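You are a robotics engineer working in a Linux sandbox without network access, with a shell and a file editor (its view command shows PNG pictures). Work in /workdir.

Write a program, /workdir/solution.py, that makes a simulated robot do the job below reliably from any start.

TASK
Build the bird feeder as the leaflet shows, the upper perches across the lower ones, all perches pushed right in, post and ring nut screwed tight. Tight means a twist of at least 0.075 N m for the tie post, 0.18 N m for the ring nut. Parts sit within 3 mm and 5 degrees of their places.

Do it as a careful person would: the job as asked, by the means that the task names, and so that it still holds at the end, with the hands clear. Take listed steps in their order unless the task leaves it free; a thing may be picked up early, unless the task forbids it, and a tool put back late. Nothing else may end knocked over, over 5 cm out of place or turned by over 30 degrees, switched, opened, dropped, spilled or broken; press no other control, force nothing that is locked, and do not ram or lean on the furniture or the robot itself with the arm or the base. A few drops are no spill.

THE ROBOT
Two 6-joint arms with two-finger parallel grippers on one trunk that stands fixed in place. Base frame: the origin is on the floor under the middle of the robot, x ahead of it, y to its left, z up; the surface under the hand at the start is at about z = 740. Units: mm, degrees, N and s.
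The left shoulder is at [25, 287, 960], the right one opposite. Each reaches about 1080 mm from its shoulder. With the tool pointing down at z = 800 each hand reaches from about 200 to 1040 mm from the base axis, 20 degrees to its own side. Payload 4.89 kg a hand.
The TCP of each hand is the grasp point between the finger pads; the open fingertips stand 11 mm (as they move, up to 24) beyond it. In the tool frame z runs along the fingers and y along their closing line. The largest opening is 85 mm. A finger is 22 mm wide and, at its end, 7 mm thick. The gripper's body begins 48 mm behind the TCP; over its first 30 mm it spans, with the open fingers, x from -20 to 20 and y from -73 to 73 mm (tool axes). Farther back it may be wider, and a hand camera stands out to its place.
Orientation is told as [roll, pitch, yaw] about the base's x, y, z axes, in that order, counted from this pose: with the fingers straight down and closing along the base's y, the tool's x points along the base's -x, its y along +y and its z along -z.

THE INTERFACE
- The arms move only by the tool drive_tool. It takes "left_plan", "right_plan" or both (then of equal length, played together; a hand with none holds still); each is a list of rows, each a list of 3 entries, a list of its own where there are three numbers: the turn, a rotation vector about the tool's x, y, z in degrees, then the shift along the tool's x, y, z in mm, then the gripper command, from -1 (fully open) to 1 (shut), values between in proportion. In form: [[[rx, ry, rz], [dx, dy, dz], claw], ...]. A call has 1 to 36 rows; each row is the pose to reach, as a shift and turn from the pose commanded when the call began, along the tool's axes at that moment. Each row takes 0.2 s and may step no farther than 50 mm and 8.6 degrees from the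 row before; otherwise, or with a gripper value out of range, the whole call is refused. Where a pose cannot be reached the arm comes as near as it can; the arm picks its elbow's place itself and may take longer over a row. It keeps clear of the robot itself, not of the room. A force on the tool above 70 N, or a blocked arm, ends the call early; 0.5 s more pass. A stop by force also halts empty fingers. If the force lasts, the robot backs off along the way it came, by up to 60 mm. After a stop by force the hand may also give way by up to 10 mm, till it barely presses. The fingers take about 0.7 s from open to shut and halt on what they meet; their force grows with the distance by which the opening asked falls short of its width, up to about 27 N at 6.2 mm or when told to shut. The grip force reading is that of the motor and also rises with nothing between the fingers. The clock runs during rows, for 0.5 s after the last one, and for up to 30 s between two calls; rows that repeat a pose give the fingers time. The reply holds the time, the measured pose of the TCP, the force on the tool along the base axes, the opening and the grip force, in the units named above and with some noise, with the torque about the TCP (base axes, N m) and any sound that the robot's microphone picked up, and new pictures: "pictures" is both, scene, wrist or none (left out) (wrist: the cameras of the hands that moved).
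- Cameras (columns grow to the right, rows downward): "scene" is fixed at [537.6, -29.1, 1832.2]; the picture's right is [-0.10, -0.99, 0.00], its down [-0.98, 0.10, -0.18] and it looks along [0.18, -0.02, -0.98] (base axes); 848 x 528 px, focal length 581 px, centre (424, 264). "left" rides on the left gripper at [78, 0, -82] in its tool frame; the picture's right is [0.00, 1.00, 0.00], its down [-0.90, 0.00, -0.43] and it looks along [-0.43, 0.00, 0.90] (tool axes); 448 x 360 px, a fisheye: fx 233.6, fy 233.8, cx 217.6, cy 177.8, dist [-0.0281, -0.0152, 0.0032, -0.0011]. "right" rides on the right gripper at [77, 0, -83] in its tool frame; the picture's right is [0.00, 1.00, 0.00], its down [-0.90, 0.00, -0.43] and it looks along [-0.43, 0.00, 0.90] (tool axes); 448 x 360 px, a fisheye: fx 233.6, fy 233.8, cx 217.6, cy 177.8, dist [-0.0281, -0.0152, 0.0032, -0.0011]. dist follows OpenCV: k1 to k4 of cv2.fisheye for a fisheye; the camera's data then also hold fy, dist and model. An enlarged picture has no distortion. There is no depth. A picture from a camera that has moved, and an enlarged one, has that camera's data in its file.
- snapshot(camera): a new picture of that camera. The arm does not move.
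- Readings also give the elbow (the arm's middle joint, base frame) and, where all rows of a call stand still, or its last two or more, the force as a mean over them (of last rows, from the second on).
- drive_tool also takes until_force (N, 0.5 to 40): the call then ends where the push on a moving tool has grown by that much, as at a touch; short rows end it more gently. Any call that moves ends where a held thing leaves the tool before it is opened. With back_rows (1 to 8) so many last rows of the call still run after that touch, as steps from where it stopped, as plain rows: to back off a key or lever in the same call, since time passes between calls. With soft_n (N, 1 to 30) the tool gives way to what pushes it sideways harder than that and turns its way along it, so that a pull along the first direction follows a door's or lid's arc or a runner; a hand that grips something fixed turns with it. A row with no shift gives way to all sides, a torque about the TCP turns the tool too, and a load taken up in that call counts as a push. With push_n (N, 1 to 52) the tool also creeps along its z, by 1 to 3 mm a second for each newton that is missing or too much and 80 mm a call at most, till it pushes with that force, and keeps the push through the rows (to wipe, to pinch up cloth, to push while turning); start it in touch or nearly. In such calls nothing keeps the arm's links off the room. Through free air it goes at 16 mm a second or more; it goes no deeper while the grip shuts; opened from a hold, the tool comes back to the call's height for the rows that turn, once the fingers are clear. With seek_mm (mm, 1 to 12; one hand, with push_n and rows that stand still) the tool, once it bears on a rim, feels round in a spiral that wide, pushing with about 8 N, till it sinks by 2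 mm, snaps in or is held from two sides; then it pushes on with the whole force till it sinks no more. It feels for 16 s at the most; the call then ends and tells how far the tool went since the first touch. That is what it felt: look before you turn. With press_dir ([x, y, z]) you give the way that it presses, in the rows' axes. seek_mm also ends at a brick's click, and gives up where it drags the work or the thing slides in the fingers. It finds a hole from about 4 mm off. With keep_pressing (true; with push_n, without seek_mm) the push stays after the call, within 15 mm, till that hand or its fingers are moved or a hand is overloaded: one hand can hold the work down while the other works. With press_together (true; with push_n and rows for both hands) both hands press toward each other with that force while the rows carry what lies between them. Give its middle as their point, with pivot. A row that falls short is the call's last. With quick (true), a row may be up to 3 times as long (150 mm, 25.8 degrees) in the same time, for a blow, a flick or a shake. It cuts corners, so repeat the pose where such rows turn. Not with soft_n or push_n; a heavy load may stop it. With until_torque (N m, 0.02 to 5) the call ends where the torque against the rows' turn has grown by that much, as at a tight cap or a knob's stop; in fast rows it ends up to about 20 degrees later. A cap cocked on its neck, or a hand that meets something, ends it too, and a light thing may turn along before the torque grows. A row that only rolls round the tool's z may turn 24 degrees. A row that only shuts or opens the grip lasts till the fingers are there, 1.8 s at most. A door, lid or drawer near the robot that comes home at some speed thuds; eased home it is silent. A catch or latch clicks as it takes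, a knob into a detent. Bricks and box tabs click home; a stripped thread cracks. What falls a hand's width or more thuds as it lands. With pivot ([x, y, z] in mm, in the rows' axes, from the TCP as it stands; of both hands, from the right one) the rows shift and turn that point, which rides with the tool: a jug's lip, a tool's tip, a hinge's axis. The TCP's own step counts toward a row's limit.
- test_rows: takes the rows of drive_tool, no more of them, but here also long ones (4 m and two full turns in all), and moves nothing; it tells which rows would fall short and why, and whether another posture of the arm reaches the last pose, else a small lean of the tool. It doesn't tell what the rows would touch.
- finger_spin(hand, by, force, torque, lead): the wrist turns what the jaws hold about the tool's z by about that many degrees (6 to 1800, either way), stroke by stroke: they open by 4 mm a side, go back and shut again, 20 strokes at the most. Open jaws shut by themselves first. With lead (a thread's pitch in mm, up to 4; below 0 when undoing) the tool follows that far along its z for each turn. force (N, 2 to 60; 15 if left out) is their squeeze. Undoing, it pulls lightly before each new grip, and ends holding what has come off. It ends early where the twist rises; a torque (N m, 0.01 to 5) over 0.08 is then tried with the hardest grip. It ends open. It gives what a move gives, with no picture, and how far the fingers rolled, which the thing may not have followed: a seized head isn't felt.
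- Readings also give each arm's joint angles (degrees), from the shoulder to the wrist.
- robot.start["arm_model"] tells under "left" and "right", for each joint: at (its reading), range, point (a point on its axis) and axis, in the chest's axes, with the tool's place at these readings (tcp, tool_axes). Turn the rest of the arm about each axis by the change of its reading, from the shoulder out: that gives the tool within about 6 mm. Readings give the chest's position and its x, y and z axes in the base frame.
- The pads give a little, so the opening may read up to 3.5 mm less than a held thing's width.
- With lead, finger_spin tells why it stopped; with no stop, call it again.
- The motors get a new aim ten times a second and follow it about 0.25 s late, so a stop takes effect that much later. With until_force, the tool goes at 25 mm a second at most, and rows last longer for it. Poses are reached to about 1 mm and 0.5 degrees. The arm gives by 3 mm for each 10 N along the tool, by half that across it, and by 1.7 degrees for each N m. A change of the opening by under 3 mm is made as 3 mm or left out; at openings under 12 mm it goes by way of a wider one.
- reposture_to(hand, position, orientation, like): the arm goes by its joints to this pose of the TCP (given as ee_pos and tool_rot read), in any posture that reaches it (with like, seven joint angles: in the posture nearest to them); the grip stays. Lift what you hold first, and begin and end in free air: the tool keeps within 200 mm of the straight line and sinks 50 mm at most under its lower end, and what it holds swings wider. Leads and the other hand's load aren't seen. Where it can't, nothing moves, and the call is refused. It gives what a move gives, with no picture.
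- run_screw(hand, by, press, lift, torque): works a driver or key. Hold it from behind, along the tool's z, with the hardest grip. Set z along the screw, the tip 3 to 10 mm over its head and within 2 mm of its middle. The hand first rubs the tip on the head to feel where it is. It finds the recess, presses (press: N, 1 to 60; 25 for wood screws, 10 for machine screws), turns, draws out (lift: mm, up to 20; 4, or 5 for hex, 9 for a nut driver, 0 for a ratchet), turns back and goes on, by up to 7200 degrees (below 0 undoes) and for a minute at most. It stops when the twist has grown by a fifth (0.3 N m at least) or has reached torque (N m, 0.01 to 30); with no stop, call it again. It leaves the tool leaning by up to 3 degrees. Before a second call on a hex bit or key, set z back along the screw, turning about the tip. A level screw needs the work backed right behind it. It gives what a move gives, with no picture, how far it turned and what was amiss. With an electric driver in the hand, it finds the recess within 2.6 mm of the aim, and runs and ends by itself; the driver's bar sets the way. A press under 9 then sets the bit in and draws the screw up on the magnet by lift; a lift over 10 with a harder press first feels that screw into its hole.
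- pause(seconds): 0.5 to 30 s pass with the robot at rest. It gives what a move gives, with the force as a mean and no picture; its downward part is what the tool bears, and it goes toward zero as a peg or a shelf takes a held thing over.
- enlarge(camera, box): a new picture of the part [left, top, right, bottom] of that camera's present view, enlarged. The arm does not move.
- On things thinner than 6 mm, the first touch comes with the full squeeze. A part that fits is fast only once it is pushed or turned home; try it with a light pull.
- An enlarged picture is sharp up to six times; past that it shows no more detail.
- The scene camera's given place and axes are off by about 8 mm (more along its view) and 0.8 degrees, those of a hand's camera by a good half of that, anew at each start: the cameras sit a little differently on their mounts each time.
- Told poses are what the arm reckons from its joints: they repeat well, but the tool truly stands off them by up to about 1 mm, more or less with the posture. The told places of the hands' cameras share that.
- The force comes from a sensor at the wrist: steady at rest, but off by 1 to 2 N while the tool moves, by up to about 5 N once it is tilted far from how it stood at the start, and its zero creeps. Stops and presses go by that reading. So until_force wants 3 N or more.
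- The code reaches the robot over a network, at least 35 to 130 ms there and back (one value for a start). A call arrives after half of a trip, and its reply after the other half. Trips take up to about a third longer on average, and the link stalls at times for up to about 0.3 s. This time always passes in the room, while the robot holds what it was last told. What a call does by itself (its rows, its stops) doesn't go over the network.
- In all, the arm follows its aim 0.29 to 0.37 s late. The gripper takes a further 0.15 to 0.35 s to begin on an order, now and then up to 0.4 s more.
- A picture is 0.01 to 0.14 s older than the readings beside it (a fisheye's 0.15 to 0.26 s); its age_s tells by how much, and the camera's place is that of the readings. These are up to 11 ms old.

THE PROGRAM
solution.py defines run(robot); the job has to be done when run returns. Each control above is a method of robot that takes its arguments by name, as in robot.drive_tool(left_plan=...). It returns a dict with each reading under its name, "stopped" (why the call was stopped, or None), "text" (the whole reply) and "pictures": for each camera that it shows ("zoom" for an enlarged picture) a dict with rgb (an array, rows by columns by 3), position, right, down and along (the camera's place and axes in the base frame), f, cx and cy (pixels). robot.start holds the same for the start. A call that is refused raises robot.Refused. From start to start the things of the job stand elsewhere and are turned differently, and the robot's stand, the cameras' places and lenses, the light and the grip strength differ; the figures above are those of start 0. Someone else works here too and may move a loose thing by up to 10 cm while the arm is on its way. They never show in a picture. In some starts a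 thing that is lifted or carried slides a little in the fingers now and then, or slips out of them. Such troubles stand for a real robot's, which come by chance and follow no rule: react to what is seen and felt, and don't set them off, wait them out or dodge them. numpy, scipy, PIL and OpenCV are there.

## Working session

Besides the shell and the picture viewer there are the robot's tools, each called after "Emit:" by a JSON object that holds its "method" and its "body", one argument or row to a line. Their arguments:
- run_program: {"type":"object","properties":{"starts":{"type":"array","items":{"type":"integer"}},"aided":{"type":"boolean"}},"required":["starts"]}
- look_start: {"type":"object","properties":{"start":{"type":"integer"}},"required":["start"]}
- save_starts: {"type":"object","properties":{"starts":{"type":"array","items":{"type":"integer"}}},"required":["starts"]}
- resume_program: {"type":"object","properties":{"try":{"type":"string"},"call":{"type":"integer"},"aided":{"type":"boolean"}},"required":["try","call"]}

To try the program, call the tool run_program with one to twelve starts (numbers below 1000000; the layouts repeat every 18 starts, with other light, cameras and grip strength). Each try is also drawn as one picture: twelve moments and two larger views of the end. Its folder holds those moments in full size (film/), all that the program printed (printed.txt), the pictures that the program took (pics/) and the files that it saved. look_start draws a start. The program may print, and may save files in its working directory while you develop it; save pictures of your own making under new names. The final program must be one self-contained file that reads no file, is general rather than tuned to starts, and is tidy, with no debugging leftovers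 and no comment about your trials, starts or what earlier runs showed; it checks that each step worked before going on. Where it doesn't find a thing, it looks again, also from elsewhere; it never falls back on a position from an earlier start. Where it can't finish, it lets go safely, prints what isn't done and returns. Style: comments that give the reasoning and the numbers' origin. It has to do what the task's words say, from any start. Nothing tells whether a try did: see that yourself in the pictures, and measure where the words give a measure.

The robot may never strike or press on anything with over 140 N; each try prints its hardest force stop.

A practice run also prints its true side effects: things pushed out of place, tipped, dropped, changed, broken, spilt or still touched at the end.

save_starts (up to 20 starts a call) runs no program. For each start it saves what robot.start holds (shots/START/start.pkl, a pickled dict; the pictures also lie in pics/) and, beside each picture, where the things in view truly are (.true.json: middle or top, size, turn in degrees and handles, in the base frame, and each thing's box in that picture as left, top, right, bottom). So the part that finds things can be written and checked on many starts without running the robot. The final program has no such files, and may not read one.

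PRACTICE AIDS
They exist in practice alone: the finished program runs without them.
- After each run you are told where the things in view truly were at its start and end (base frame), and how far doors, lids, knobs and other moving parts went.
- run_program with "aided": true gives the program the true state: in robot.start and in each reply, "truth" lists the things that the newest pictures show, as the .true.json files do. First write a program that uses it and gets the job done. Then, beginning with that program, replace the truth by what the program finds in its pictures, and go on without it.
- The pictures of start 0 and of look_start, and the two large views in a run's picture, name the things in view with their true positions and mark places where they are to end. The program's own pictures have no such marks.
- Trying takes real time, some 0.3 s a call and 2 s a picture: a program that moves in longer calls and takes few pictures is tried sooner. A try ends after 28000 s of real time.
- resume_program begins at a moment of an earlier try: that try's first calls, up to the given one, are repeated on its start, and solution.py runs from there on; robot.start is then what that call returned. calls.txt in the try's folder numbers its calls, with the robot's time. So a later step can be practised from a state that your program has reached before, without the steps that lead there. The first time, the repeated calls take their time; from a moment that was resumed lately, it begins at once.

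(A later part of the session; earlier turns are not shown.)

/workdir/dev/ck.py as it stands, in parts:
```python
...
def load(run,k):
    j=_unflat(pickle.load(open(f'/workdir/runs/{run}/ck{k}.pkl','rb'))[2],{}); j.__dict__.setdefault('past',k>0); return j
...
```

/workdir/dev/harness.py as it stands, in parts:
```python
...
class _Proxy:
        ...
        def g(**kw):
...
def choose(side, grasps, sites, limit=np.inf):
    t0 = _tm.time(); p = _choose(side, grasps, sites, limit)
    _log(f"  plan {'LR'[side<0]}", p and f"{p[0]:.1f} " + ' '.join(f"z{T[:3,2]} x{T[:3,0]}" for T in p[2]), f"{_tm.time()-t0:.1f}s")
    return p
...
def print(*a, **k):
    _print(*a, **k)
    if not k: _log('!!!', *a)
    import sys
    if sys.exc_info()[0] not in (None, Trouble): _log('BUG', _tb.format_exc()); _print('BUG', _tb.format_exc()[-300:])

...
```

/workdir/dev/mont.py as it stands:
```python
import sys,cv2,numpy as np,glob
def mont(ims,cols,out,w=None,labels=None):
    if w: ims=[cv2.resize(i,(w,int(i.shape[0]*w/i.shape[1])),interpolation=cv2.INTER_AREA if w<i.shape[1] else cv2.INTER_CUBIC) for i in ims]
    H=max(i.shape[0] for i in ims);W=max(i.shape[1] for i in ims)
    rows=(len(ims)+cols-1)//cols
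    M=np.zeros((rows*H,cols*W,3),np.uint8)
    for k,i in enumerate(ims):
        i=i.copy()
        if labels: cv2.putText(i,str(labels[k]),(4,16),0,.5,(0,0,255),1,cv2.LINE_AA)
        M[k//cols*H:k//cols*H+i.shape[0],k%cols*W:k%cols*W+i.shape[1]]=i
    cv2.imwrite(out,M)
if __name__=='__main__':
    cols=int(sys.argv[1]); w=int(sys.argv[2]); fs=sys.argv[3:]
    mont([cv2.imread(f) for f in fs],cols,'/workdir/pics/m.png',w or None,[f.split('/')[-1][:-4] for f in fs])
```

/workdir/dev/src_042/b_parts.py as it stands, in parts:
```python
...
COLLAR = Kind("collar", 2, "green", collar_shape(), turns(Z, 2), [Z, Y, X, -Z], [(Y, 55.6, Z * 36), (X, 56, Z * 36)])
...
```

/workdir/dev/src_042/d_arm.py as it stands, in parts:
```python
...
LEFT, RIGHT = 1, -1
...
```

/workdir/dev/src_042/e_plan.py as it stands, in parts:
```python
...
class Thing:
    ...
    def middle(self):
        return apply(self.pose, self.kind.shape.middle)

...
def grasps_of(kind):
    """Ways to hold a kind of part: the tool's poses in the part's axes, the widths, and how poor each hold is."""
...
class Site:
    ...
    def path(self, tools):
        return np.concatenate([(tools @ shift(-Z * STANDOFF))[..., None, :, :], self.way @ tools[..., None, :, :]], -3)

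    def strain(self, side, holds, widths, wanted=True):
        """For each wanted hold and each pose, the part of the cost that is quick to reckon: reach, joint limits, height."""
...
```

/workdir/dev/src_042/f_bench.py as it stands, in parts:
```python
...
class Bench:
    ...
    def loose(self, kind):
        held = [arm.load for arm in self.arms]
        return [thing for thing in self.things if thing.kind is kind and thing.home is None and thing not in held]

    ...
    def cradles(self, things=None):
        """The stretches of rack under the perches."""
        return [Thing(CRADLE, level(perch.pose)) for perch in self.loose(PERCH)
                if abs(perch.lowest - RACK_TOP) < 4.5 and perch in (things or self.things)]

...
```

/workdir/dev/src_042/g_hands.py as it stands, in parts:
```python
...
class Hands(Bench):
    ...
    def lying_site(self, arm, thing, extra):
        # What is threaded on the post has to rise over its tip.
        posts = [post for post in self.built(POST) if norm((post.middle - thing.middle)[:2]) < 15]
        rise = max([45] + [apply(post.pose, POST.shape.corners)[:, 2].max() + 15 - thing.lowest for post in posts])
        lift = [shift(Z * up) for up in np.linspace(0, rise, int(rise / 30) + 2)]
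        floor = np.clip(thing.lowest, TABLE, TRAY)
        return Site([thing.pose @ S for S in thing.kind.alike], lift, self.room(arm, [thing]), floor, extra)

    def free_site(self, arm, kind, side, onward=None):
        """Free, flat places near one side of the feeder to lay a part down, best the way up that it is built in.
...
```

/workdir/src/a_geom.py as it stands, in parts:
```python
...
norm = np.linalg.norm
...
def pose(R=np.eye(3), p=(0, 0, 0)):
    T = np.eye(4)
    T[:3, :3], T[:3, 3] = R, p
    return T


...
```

```bash
cd /workdir; W=175 ./lg 042_start173 2 2 | grep -vE "fit (port|perch|tube|collar|roof|washer|ring|dish|feeder)|recognised (ring|perch|port)" | awk 'NR>14' | grep -vE "^ #[0-9]+ [0-9]+s [lr] (pause|[0-9]+ p)" | uniq | head -90
```

```text
 plan R 2.2 z[0.7 -0. -0.7] x[-0.7 0. -0.7] z[0. 0.7 -0.7] x[-0. -0.7 -0.7]
 #111 160s r 16 {'until_force': 5} p[805.7 -383.9 856.3] r[0. -45. -0.] F[4. -2.1 0.9] g23.9
 plan R 0.3 z[0. 0.7 -0.7] x[-0. -0.7 -0.7]
!!! INJECTED post at [786. -64. 855.] front 628.0
!!! post: the post slipped out of the right hand
 recognised post 0.52 at [949.2 -79.2 752.4] up [1. 0. -0.1]
 recognised collar 0.50 at [951.6 250.9 776.1] up [-0. 0.2 1. ]
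 plan L 5.8 z[-0. -0.9 -0.5] x[-0. -0.5 0.9]
 plan L 6.0 z[-0. -0.9 -0.5] x[-0. -0.5 0.9]
 #164 230s l 15 {'until_force': 5} p[778.3 -24. 766.2] r[-0. 60. 89.] F[0.1 0.8 -2.1] g67.3
 plan R None
 #170 fit post 0.70 n227 at [950.5 -78.2 751.7] moved [1.3 1. -0.7 -0.3 0.1 -0.5] vs truth [0.5 -0.2 1.7]
 #170 fit post 0.60 n227 at [948.3 -79.7 755.3] moved [-0.6 -1.9 -0. -0. 0. 1.7] vs truth [-1.7 -1.7 5.3]
 #170 fit post 0.58 n227 at [952.9 -78.4 746.4] moved [0.2 0.3 0. -0. 0. 1.8] vs truth [2.9 -0.4 -3.6]
 plan L 6.0 z[-0. -0.9 -0.5] x[-0. -0.5 0.9]
 plan L 6.2 z[-0. -0.9 -0.5] x[-0. -0.5 0.9]
 #175 263s l 16 {'until_force': 5} p[778.1 -25.8 765.5] r[-0. 60. 89.] F[-0.2 1.1 -1.8] g67.6
 plan R None
 plan L None
 plan R 58.0 z[0.1 0.2 -1. ] x[-0.3 -0.9 -0.2] z[0.1 -0.2 -1. ] x[-0.5 0.8 -0.3]
 #182 fit post 0.60 n224 at [949.9 -78.4 750.5] moved [-0.6 -0.3 -1.2 0.7 -0.3 0.3] vs truth [-0.1 -0.4 0.5]
 #182 fit post 0.40 n224 at [949.3 -79.9 755.4] moved [0.9 2.4 0. -0. 0. -0. ] vs truth [-0.7 -1.9 5.4]
 #182 fit post 0.57 n224 at [950.3 -77.3 746.3] moved [-0.7 -2.1 -0. -0. 0. 0. ] vs truth [0.3 0.7 -3.7]
 plan R 61.2 z[0.1 0.2 -1. ] x[-0.3 -0.9 -0.3] z[-0. -0.3 -1. ] x[0. 1. -0.3]
 #184 288s r 16 {'until_force': 5} p[943.2 -96.1 768.1] r[0. -15. 69.] F[-0.2 -1.2 0.4] g23.6
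 plan R 51.4 z[0. -0.3 -1. ] x[0. 1. -0.3]
 #189 310s r 25 {'until_force': 4} p[780.2 -507.4 767.4] r[-0. -15. -90.] F[-1.4 0.5 0. ] g12.4 STOP: the force on the tool changed by as much as was asked
 plan L 6.1 z[-0. -0.9 -0.5] x[-0. -0.5 0.9]
 plan L 6.0 z[-0. -0.9 -0.5] x[-0. -0.5 0.9]
 #196 330s l 16 {'until_force': 5} p[778.6 -25.1 766.4] r[-0. 60. 89.] F[0.1 0.8 -1.4] g67.6
 plan R None
 #202 fit post 0.37 n169 at [781.2 -528.8 745.5] moved [1.1 -1.1 -0.1 2.9 0. -0.2] vs truth [1.2 -2.8 -4.5]
 recognised post 0.34 at [778.5 -555.7 752.2] up [1. -0. 0.]
 #202 fit post 0.34 n179 at [778.6 -555.6 752.1] moved [0.1 0. -0.1 -0.2 -0. -0.1]
 #202 fit post 0.32 n169 at [780.8 -527.6 746.4] moved [0. 1.1 -0. 0. -0. -1.2] vs truth [0.8 -1.6 -3.6]
 plan L 6.0 z[-0. -0.9 -0.5] x[-0. -0.5 0.9]
 plan L 6.1 z[-0. -0.9 -0.5] x[-0. -0.5 0.9]
 #207 360s l 15 {'until_force': 5} p[778.4 -25.1 765.4] r[-0. 60. 89.] F[0.1 0.8 -2.2] g67.6
 plan R None
 plan L None
 plan R None
!!! post: no post can be taken
 recognised collar 0.50 at [951.1 250.7 776.4] up [-0. 0.2 1. ]
 recognised post 0.38 at [774.4 -423.4 864.5] up [0. -0. 1.]
 recognised post 0.42 at [774.4 -431.2 863.6] up [0. 0.1 1. ]
 recognised post 0.37 at [774.7 -449.2 861.2] up [0. 0. 1.]
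 recognised post 0.37 at [774.7 -445.1 861. ] up [0.1 0. 1. ]
 recognised post 0.32 at [773.9 -411. 875.6] up [0.1 -0. 1. ]
 recognised post 0.43 at [774.5 -432.8 861.6] up [0. 0.1 1. ]
 recognised post 0.37 at [774.7 -451.3 860.7] up [0. 0. 1.]
 recognised post 0.45 at [779.5 -528.1 748.7] up [1. 0. -0.]
 recognised post 0.31 at [1022.1 77.2 753.1] up [1. -0. 0.]
 plan L 5.8 z[-0. -0.9 -0.5] x[-0. -0.5 0.9]
 plan L 5.9 z[-0. -0.9 -0.5] x[-0. -0.5 0.9]
 #253 424s l 15 {'until_force': 5} p[778.4 -24.7 765.8] r[0. 60. 90.] F[-0.6 0.8 -2.6] g67.3
 plan R 2.1 z[0.7 -0.1 -0.7] x[-0.6 0.2 -0.7] z[0. 0.7 -0.7] x[-0. -0.7 -0.7]
 #257 fit post 0.10 n143 at [777.3 -426.7 863.9] moved [2.8 6.1 2.3 1.7 -3.4 -0.1]
 recognised post 0.34 at [778.8 -486.3 754.4] up [1. 0. 0.]
 #257 fit post 0.34 n219 at [778.8 -486.3 754.4] moved [0. 0. -0. -0.1 0. -0.1]
 #257 fit post 0.33 n218 at [777.8 -485.8 755.4] moved [0.1 -0.1 0. -0.1 0. 1.5]
 plan R 9.0 z[0. 0.3 -1. ] x[0.1 1. 0.3] z[0.7 0.7 -0.3] x[-0.2 -0.2 -1. ]
 #259 fit post 0.30 n222 at [779.1 -485.7 755.6] moved [1.3 0. 0.2 -1.3 0.1 1.8]
 recognised post 0.39 at [779.9 -532.9 748.9] up [1. -0. -0.]
 #259 fit post 0.39 n205 at [779.9 -532.9 748.7] moved [-0. -0. -0.2 -0.1 0. 0. ] vs truth [-0.1 -6.9 -1.3]
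 #259 fit post 0.37 n207 at [780. -528.4 755.4] moved [0.1 1.4 -0. 0. 0. -0. ] vs truth [-0. -2.4 5.4]
 #259 fit post 0.40 n204 at [779.9 -533.9 746.4] moved [-0. 0. -0. -0. 0. 0.] vs truth [-0.1 -7.9 -3.6]
 plan R 18.5 z[-0. -0.3 -1. ] x[0. 1. -0.3] z[0.5 0.8 -0.3] x[0.1 0.2 1. ]
 #261 fit post 0.26 n254 at [779.8 -532.6 744.4] moved [-0.2 1.3 -2. 4.3 -0. 2.2] vs truth [-0.2 -6.6 -5.6]
 recognised post 0.51 at [780.1 -515.7 746.7] up [1. -0. 0.]
 #261 fit post 0.51 n186 at [780.1 -515.6 746.5] moved [0. 0.1 -0.2 -0.2 -0. 0. ] vs truth [0.1 10.4 -3.5]
 #261 fit post 0.50 n186 at [780.1 -515.6 746.4] moved [-0. 0.1 -0. -0. -0. -0. ] vs truth [0.1 10.4 -3.6]
 plan R 18.1 z[0. 0.3 -1. ] x[0. 1. 0.3] z[0.7 0.7 -0.3] x[-0.2 -0.2 -1. ]
 #263 fit post 0.63 n194 at [780.1 -522.9 750.4] moved [0. -7.2 4. -3.8 0. 0.2] vs truth [0.1 3.1 0.4]
 #263 fit post 0.56 n198 at [780. -522.1 755.4] moved [-0. -0.8 -0. -0. 0. -0. ] vs truth [0. 3.9 5.4]
 #263 fit post 0.59 n214 at [780.1 -524.1 746.4] moved [-0. 0. -0. 0. 0. -0.1] vs truth [0.1 1.9 -3.6]
 plan R None
 plan L None
 plan R None
!!! post: no post can be taken
 recognised post 0.59 at [778.6 -525.3 753. ] up [1. 0. -0.]
 recognised post 0.58 at [778.5 -525. 753.5] up [1. 0. -0.1]
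 recognised post 0.58 at [778.7 -525.5 752.6] up [1. 0. -0.]
 recognised post 0.59 at [778.1 -524.2 754.9] up [1. 0. -0.1]
 recognised post 0.58 at [778.6 -525.2 753.1] up [1. 0. -0.]
 recognised post 0.33 at [797.5 -148.5 754. ] up [1. 0. 0.]
 recognised post 0.33 at [797.5 -148.2 752.9] up [1. 0. -0.]
 recognised post 0.33 at [797.5 -148.4 753.7] up [1. 0. 0.]
 recognised post 0.61 at [778.6 -525.8 752.1] up [1. 0. -0.]
 recognised post 0.62 at [778.4 -525.4 752.9] up [1. 0. -0.]
 recognised post 0.59 at [778.9 -526.5 750.9] up [1. 0. -0.]
```

```bash
cd /workdir; W=175 ./lg 042_start173 2 2 | grep -vE "fit (port|perch|tube|collar|roof|washer|ring|feeder)|recognised" | awk '/#263 /{on=1} on' | grep -vE "^ #[0-9]+ [0-9]+s [lr] (pause)" | uniq | tail -75 | cut -c1-170 | head -72
```

```text
 #375 641s r 15 p[718.8 -406.3 901.6] r[0. -48. -15.] F[2.9 -0.8 0.3] g85.2
 #376 642s r 1 p[718.9 -406.3 901.6] r[0. -48. -15.] F[2.8 -1.2 0.4] g23.6
 #377 fit post 0.05 n154 at [771.9 -420. 865.2] moved [-0.3 -0.2 -0.1 2.5 -0.4 0.2]
 #377 fit post 0.33 n215 at [772.4 -484.8 759.5] moved [0.1 0.1 -0.1 0. 0. 0.1]
 #377 fit post 0.34 n215 at [777.3 -487.4 755.3] moved [-0.1 0.6 -0. 0.1 -0. -1.8]
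 plan R 9.0 z[0. 0.3 -1. ] x[0. 1. 0.3] z[0.7 0.7 -0.3] x[-0.2 -0.2 -1. ]
 #378 648s r 21 p[777.2 -500.9 839.6] r[-0. 15. -93.] F[0.2 -0.9 0.9] g23.6
 #379 fit post 0.32 n220 at [779.9 -483.8 752.2] moved [2.7 3.6 -3.1 6.3 -0.4 2. ]
 #379 fit post 0.44 n222 at [780.3 -502.8 751.5] moved [-0. -0.3 0. -0.4 -0. -0. ]
 #379 fit post 0.44 n220 at [780.3 -501.9 755.4] moved [0. -0.3 -0. -0. -0. 0. ]
 #379 fit post 0.47 n221 at [780.2 -504.5 746.4] moved [-0.1 -0.2 0. -0. -0. -0.1]
 plan R 14.3 z[0. 0.3 -1. ] x[0. 1. 0.3] z[0.7 0.7 -0.3] x[-0.2 -0.2 -1. ]
 #380 650s r 2 p[779.6 -509.8 830.1] r[-0. 15. -90.] F[-0.2 -0.7 1.6] g23.6
 #381 654s r 15 {'until_force': 5} p[781. -492.9 767.2] r[1. 15. -90.] F[0. -0.9 0.9] g23.6
 #382 655s r 1 p[780.9 -493. 767.3] r[0. 15. -90.] F[-0.8 -0.8 1.6] g12.4
 #383 658s r 9 p[781.1 -492.9 812.2] r[1. 15. -90.] F[-0.4 -1. -0.9] g12.4
 plan R 1.3 z[0.7 0.7 -0.3] x[-0.2 -0.2 -1. ]
 #384 666s r 36 p[758.4 -57.4 928. ] r[0. -75. 44.] F[3.7 -4.6 1.4] g12.4
 #385 667s r 2 p[761.4 -53.9 918.1] r[0. -75. 44.] F[3.7 -4. 1.6] g12.4
 #386 fit post 0.17 n48 at [776.7 -39.6 929.5] moved [-0. 0.4 -0. -0.2 0. 0.4]
 #386 fit post 0.22 n48 at [776.9 -39.4 929.1] moved [0.2 0.3 -0. -0.2 1.4 0.4]
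 #387 fit dish 0.45 n386 at [777.8 -39.7 754.7] moved [0.3 0.4 1.3 0. 0.1 -0. ] vs truth [0.8 0.3 0.7]
 left 51.3
 #388 668s r 2 p[753. -44.4 917.9] r[1. -75. 44.] F[4.3 -4.6 1. ] g12.4
 #389 675s r 28 {'until_force': 4} p[753. -44.1 841.4] r[0. -75. 44.] F[3.6 -4.1 0.8] g12.4
 left -25.4
 #390 676s r 6 p[752.1 -43.7 861.4] r[-1. -75. 45.] F[3.9 -4.7 0.3] g12.4
 #391 fit post 0.41 n40 at [767.4 -29.5 893.4] moved [0.4 0.2 0. -0.1 0.5 0.2] vs truth [3.4 2.5 -0.6]
 #391 fit post 0.43 n39 at [767.6 -29.3 893.5] moved [0.3 0.2 -0. -0.1 0.9 0.2] vs truth [3.6 2.7 -0.5]
 #392 fit dish 0.46 n743 at [777.5 -39.8 755.1] moved [-0.3 -0.1 0.4 0. -0. 0. ] vs truth [0.5 0.2 1.1]
 #393 678s r 2 p[761.9 -54. 856.8] r[0. -75. 44.] F[3. -4.2 0.9] g12.4
 #394 681s r 13 {'until_force': 8} p[762.4 -54.5 841.2] r[-1. -76. 46.] F[3.8 -4.4 1.1] g12.4
 left -5.3
 #395 684s r 8 {'until_force': 10} p[762.3 -54.6 859.6] r[1. -76. 43.] F[3.7 -4.2 1.1] g12.4
 #396 fit post 0.39 n37 at [777.7 -40.7 891.5] moved [0.6 0.3 0. -0.1 0.7 0.3] vs truth [3.7 2.3 -0.5]
 #396 fit post 0.46 n36 at [777.8 -40.5 891.6] moved [0.1 0.2 -0.1 -0.1 0.7 0.1] vs truth [3.8 2.5 -0.4]
 #397 fit dish 0.48 n737 at [777.3 -39.6 755.1] moved [-0.2 0.2 0. -0. -0.1 0. ] vs truth [0.3 0.4 1.1]
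 #398 685s r 2 p[762.1 -52.8 856.6] r[-2. -76. 46.] F[4.2 -4.2 0.8] g12.4
 #399 688s r 13 {'until_force': 8} p[761.7 -54.8 840.8] r[-2. -76. 46.] F[4.8 -4.3 1.2] g12.4
 left -5.7
 #400 691s r 9 {'until_force': 10} p[762.2 -53.9 859.9] r[-2. -76. 46.] F[3.9 -4.6 0.4] g12.4
 #401 fit post 0.42 n36 at [777.2 -39.6 892.1] moved [-0. 0. -0. 0. 0. -0.] vs truth [4.2 2.4 -0.9]
 #401 fit post 0.43 n36 at [777.2 -39.6 892.1] moved [-0.1 0. -0. 0. 0.2 -0.1] vs truth [4.2 2.4 -0.9]
 #402 fit dish 0.48 n741 at [777.2 -39.6 755. ] moved [-0.1 -0. -0.1 -0. -0. -0. ] vs truth [0.2 0.4 1. ]
 #403 692s r 2 p[761.5 -53.3 856.3] r[-2. -76. 46.] F[4.8 -3.8 0.8] g12.4
 #404 696s r 13 {'until_force': 8} p[761.5 -54.5 841.5] r[0. -76. 44.] F[3.9 -4.2 1.3] g12.4
 left -4.8
 #405 698s r 8 {'until_force': 10} p[762.3 -54. 858.8] r[-2. -76. 46.] F[3.7 -4.3 0.4] g12.4
 #406 fit post 0.42 n36 at [777.2 -39.9 891.1] moved [-0. -0. -0. 0. 0. -0.] vs truth [3.2 3.1 -0.9]
 #406 fit post 0.45 n36 at [777.2 -39.8 891.2] moved [-0.1 0. -0.1 -0. 0.3 -0. ] vs truth [3.2 3.2 -0.8]
 #407 fit dish 0.51 n707 at [777.5 -39.6 755.1] moved [0.3 0.1 0. -0.1 0. -0. ] vs truth [0.5 0.4 1.1]
 #408 699s r 2 p[762.4 -53.7 856.2] r[-2. -76. 46.] F[3.6 -4.6 0.7] g12.4
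 #409 703s r 13 {'until_force': 8} p[761.9 -53.7 841.7] r[-2. -76. 46.] F[3.8 -4.8 1.2] g12.4
 left -4.7
 #410 706s r 14 {'until_force': 12} p[761.6 -54. 898.8] r[-2. -76. 46.] F[3.6 -4.2 -0.4] g12.4
!!! post: the post does not go home
 #413 709s l 1 p[777.7 -24.9 765.6] r[0. 60. 89.] F[0.1 -0.1 -1.4] g67.6
 #414 712s l 9 p[778.9 31.2 798.5] r[0. 60. 89.] F[-0.9 0.1 -2.4] g67.6
 plan R None
!!! post: there is no place to put the post down
 plan R None
!!! post: there is no place to put the post down
 plan R None
!!! post: there is no place to put the post down
 plan R None
!!! post: there is no place to put the post down
 plan R None
!!! post: there is no place to put the post down
!!! GAVE UP 2 post
 #423 724s r 17 {'until_force': 4} p[762.1 -53.5 840.1] r[-2. -76. 46.] F[3.9 -4.4 2.1] g12.4 STOP: the force on the tool changed by as much as was asked
 #424 726s r 1 p[762.1 -53.5 840.1] r[-2. -76. 46.] F[3.3 -4.5 1.7] g23.6
 #425 728s r 9 p[716.8 -98.4 856. ] r[-2. -76. 46.] F[4.3 -4.8 1.4] g23.6
```

View /workdir/runs/042_start173/film.png

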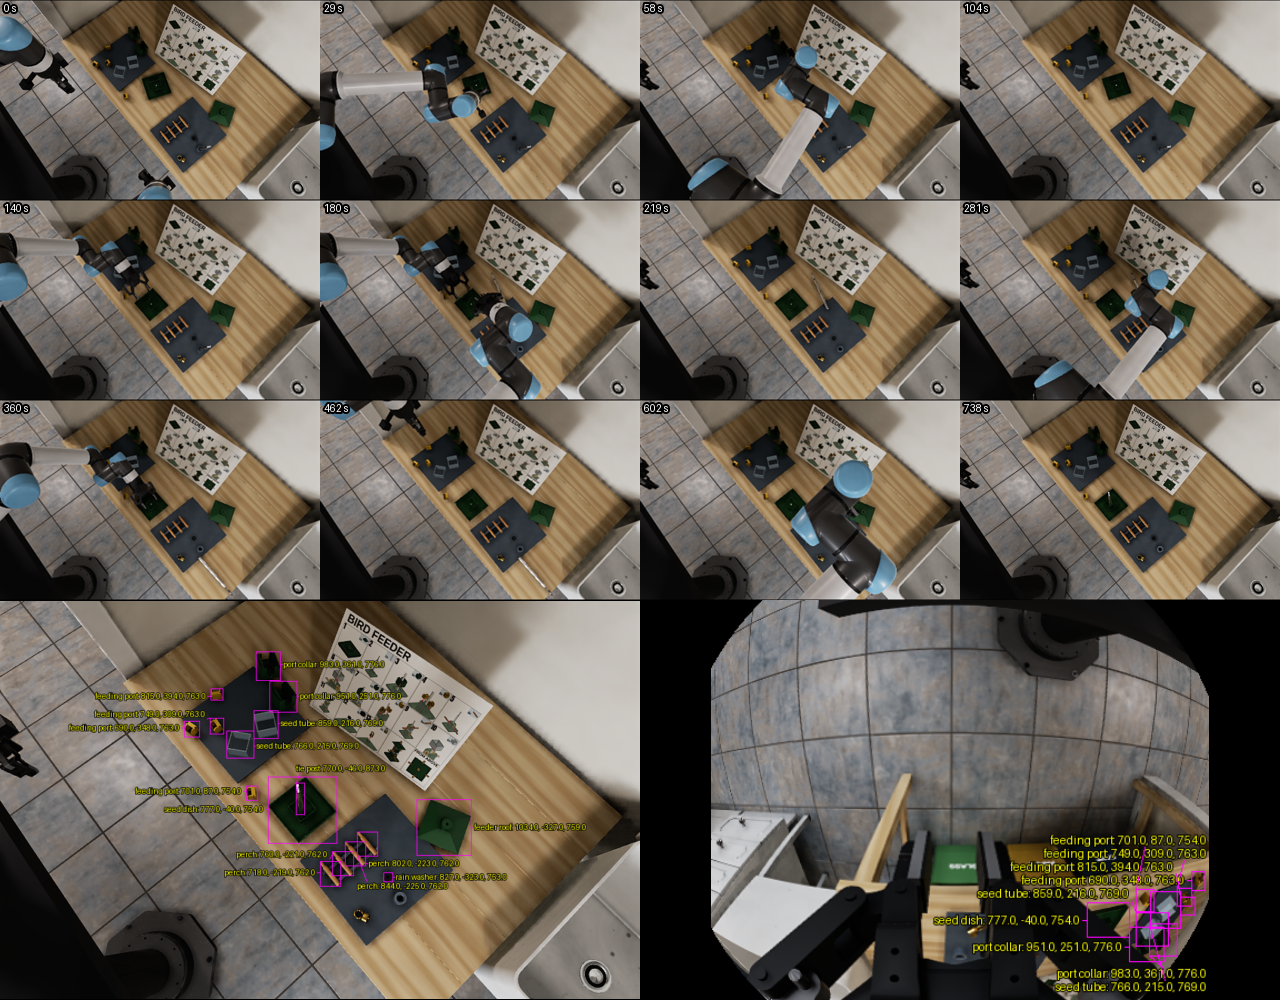

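```bash
cd /workdir; W=170 ./lg 042_start176 9 9 | grep -E "collar|plan|!!!" | head -24; echo; W=170 ./lg 042_start175 11 11 | grep -E "port|plan|!!!" | head -16; ls runs/042_start176/fits | grep collar | tail -5; ls runs/042_start175/fits | grep port | tail -3; cd dev; python3 mont.py 3 600 $(ls ../runs/042_start176/fits/*collar.jpg | tail -2) $(ls ../runs/042_start175/fits/*port.jpg | tail -1) $(ls ../runs/042_start176/film/* | tail -1)
```

```text
=== 9 collar 2 call 494 sim 952s real
 plan L None
 plan R None
 #497 fit collar 0.56 n694 at [887.7 -231.1 777.3] moved [-0.3 0.2 0.6 0.1 0.1 0.1] vs truth [0.7 -1.1 0.3]
 #497 fit collar 0.55 n694 at [887.8 -231.1 777.1] moved [-0.2 -0. 0.3 0.1 -0. 0. ] vs truth [0.8 -1.1 0.1]
 plan L None
 plan R None
 plan L None
 plan R None
!!! collar 2: no collar can be taken
 recognised collar 0.60 at [887.7 -231.3 776.8] up [-0. 1. 0.]
 plan L None
 plan R None
 #537 fit collar 0.56 n696 at [887.3 -230.8 776.9] moved [-0.3 0.6 0.1 -0. 0. 0. ] vs truth [0.3 -0.8 -0.1]
 #537 fit collar 0.56 n696 at [887.4 -230.8 776.9] moved [-0. 0. 0.1 0. -0. 0. ] vs truth [0.4 -0.8 -0.1]
 plan L None
 plan R None
 plan L None
 plan R None
!!! collar 2: no collar can be taken
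 recognised collar 0.51 at [888.8 -231.1 776.5] up [-0. 1. 0.]
 recognised collar 0.52 at [888.9 -231.1 776.5] up [-0. 1. 0.]
 recognised collar 0.58 at [887.6 -231.2 776.7] up [0. 1. 0.]
 recognised collar 0.58 at [887.6 -231.2 776.7] up [0. 1. 0.]

=== 11 port 4 call 487 sim 1043s real
 plan R 0.1 z[0. -0. -1.] x[-0.5 -0.9 0. ]
 plan R 0.1 z[0. -0. -1.] x[-0.5 -0.9 0. ]
 plan L None
 plan L None
 plan R None
!!! port 4: no port can be taken
 recognised port 0.47 at [740.3 393.2 763.1] up [0.3 0.9 0.2]
 plan L None
 #541 fit port 0.62 n511 at [737.5 388.9 764.8] moved [-2.8 -4.4 1.7 -18.3 6.7 0.9] vs truth [1.5 0.9 0.8]
 recognised port 0.63 at [736.5 388.7 764.8] up [0. 1. 0.]
 #541 fit port 0.63 n521 at [736.5 388.7 764.8] moved [-0. 0. 0. -0. 0. 0.] vs truth [0.5 0.7 0.8]
 #541 fit port 0.61 n521 at [736.7 388.7 764.3] moved [-0.1 0. 0.3 0.1 -0. -0. ] vs truth [0.7 0.7 0.3]
 plan L None
 plan L None
 plan R None
0537_collar.jpg
0578_collar.jpg
0707_collar.jpg
0746_collar.jpg
0787_collar.jpg
0752_port.jpg
0793_port.jpg
0924_port.jpg
```

View /workdir/pics/m.png

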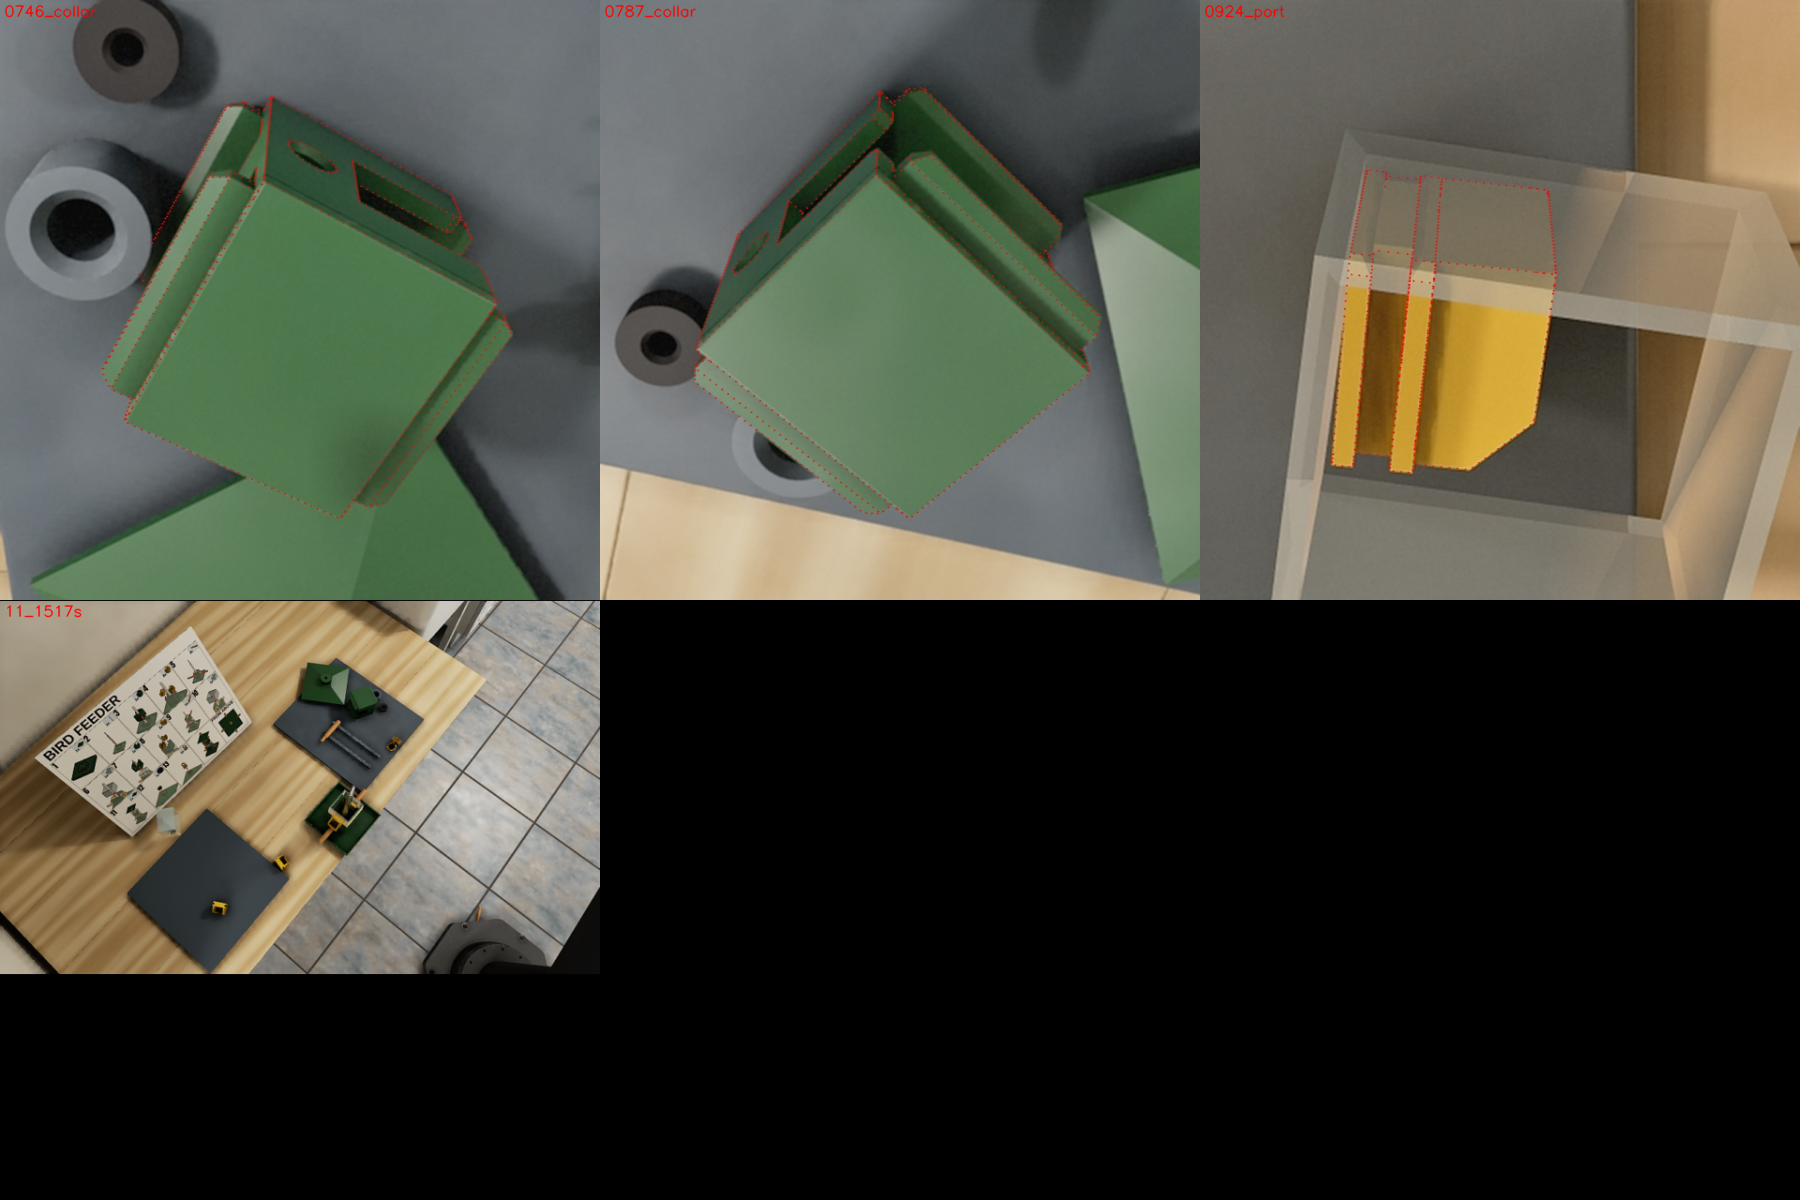

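```bash
cd /workdir/dev; cat > /tmp/k1.py <<'E'
import sys; sys.path.insert(0,'/workdir/dev')
from ck import *
j=load('042_start176',9); th=j.loose(COLLAR)[0]; print(th.middle,th.pose[:3,:3].round(2).tolist())
for t in j.things+j.cradles():
    if t is not th and norm((t.middle-th.middle)[:2])<160: print(' near',t.kind.name,t.middle.round(),round(cKDTree(t.cloud).query(th.cloud)[0].min(),1))
a=j.right; g=grasps_of(COLLAR); print(len(g[0]))
s=j.lying_site(a,th,None); t0=time.time()
c=s.strain(a.side,g[0],g[1],np.ones(len(g[0]),bool)); print('finite',np.isfinite(c).sum())
p=choose(a.side,g,[s]); print('lying only',p and (p[0],p[2][0][:3,2]),time.time()-t0)
f=j.free_site(a,COLLAR,LEFT); print(len(f.poses),np.unique(f.poses[:,:2,3].round(-2),axis=0))
p=choose(a.side,g,[s,f]); print('relay L side',p and p[0],time.time()-t0)
f=j.free_site(a,COLLAR,RIGHT); print(len(f.poses),np.unique(f.poses[:,:2,3].round(-2),axis=0))
p=choose(a.side,g,[s,f]); print('relay R side',p and p[0],time.time()-t0)
E
python3 /tmp/k1.py
```

```text
[ 887.98 -231.38  776.75] [[-0.87, -0.0, 0.49], [0.49, 0.0, 0.87], [-0.0, 1.0, 0.0]]
 near roof [1004. -225.  768.] 6.1
 near perch [ 904. -120.  760.] 38.8
 near holder [ 876. -279.  759.] 0.5
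 near washer [ 841. -269.  752.] 12.9
 near ring nut [ 756. -197.  755.] 88.1
 near rack [ 777. -127.  755.] 90.4
 near rack [ 819. -127.  755.] 58.7
 near rack [ 904. -127.  753.] 42.3
2088
finite 366
lying only (2.0307295091139137, array([ 0., -0., -1.])) 0.008687734603881836
384 [[ 700.  500.]
 [ 700.  600.]
 [ 800.  300.]
 [ 800.  500.]
 [ 800.  600.]
 [ 900.  100.]
 [ 900.  200.]
 [ 900.  300.]
 [1000.  200.]]
relay L side None 0.42620086669921875
384 [[ 700. -400.]
 [ 800. -500.]
 [ 800. -400.]
 [ 900. -500.]
 [ 900. -400.]
 [1000. -500.]
 [1000. -400.]]
relay R side 11.69113996050299 0.6629242897033691
```

```bash
cd /workdir; ls; wc -l src/*.py; ls runs | tail -12
```

```text
build.py
data
dev
lg
pics
runs
shots
solution.py
src
start0
tab.py
   211 src/a_geom.py
    85 src/b_parts.py
   494 src/c_vision.py
   220 src/d_arm.py
   304 src/e_plan.py
   377 src/f_bench.py
   254 src/g_hands.py
   362 src/h_job.py
    10 src/i_run.py
  2317 total
040_start165
040_start166
040_start169
040_start170
041_start171
041_start172
041_start173
041_start174
042_start173
042_start174
042_start175
042_start176
```

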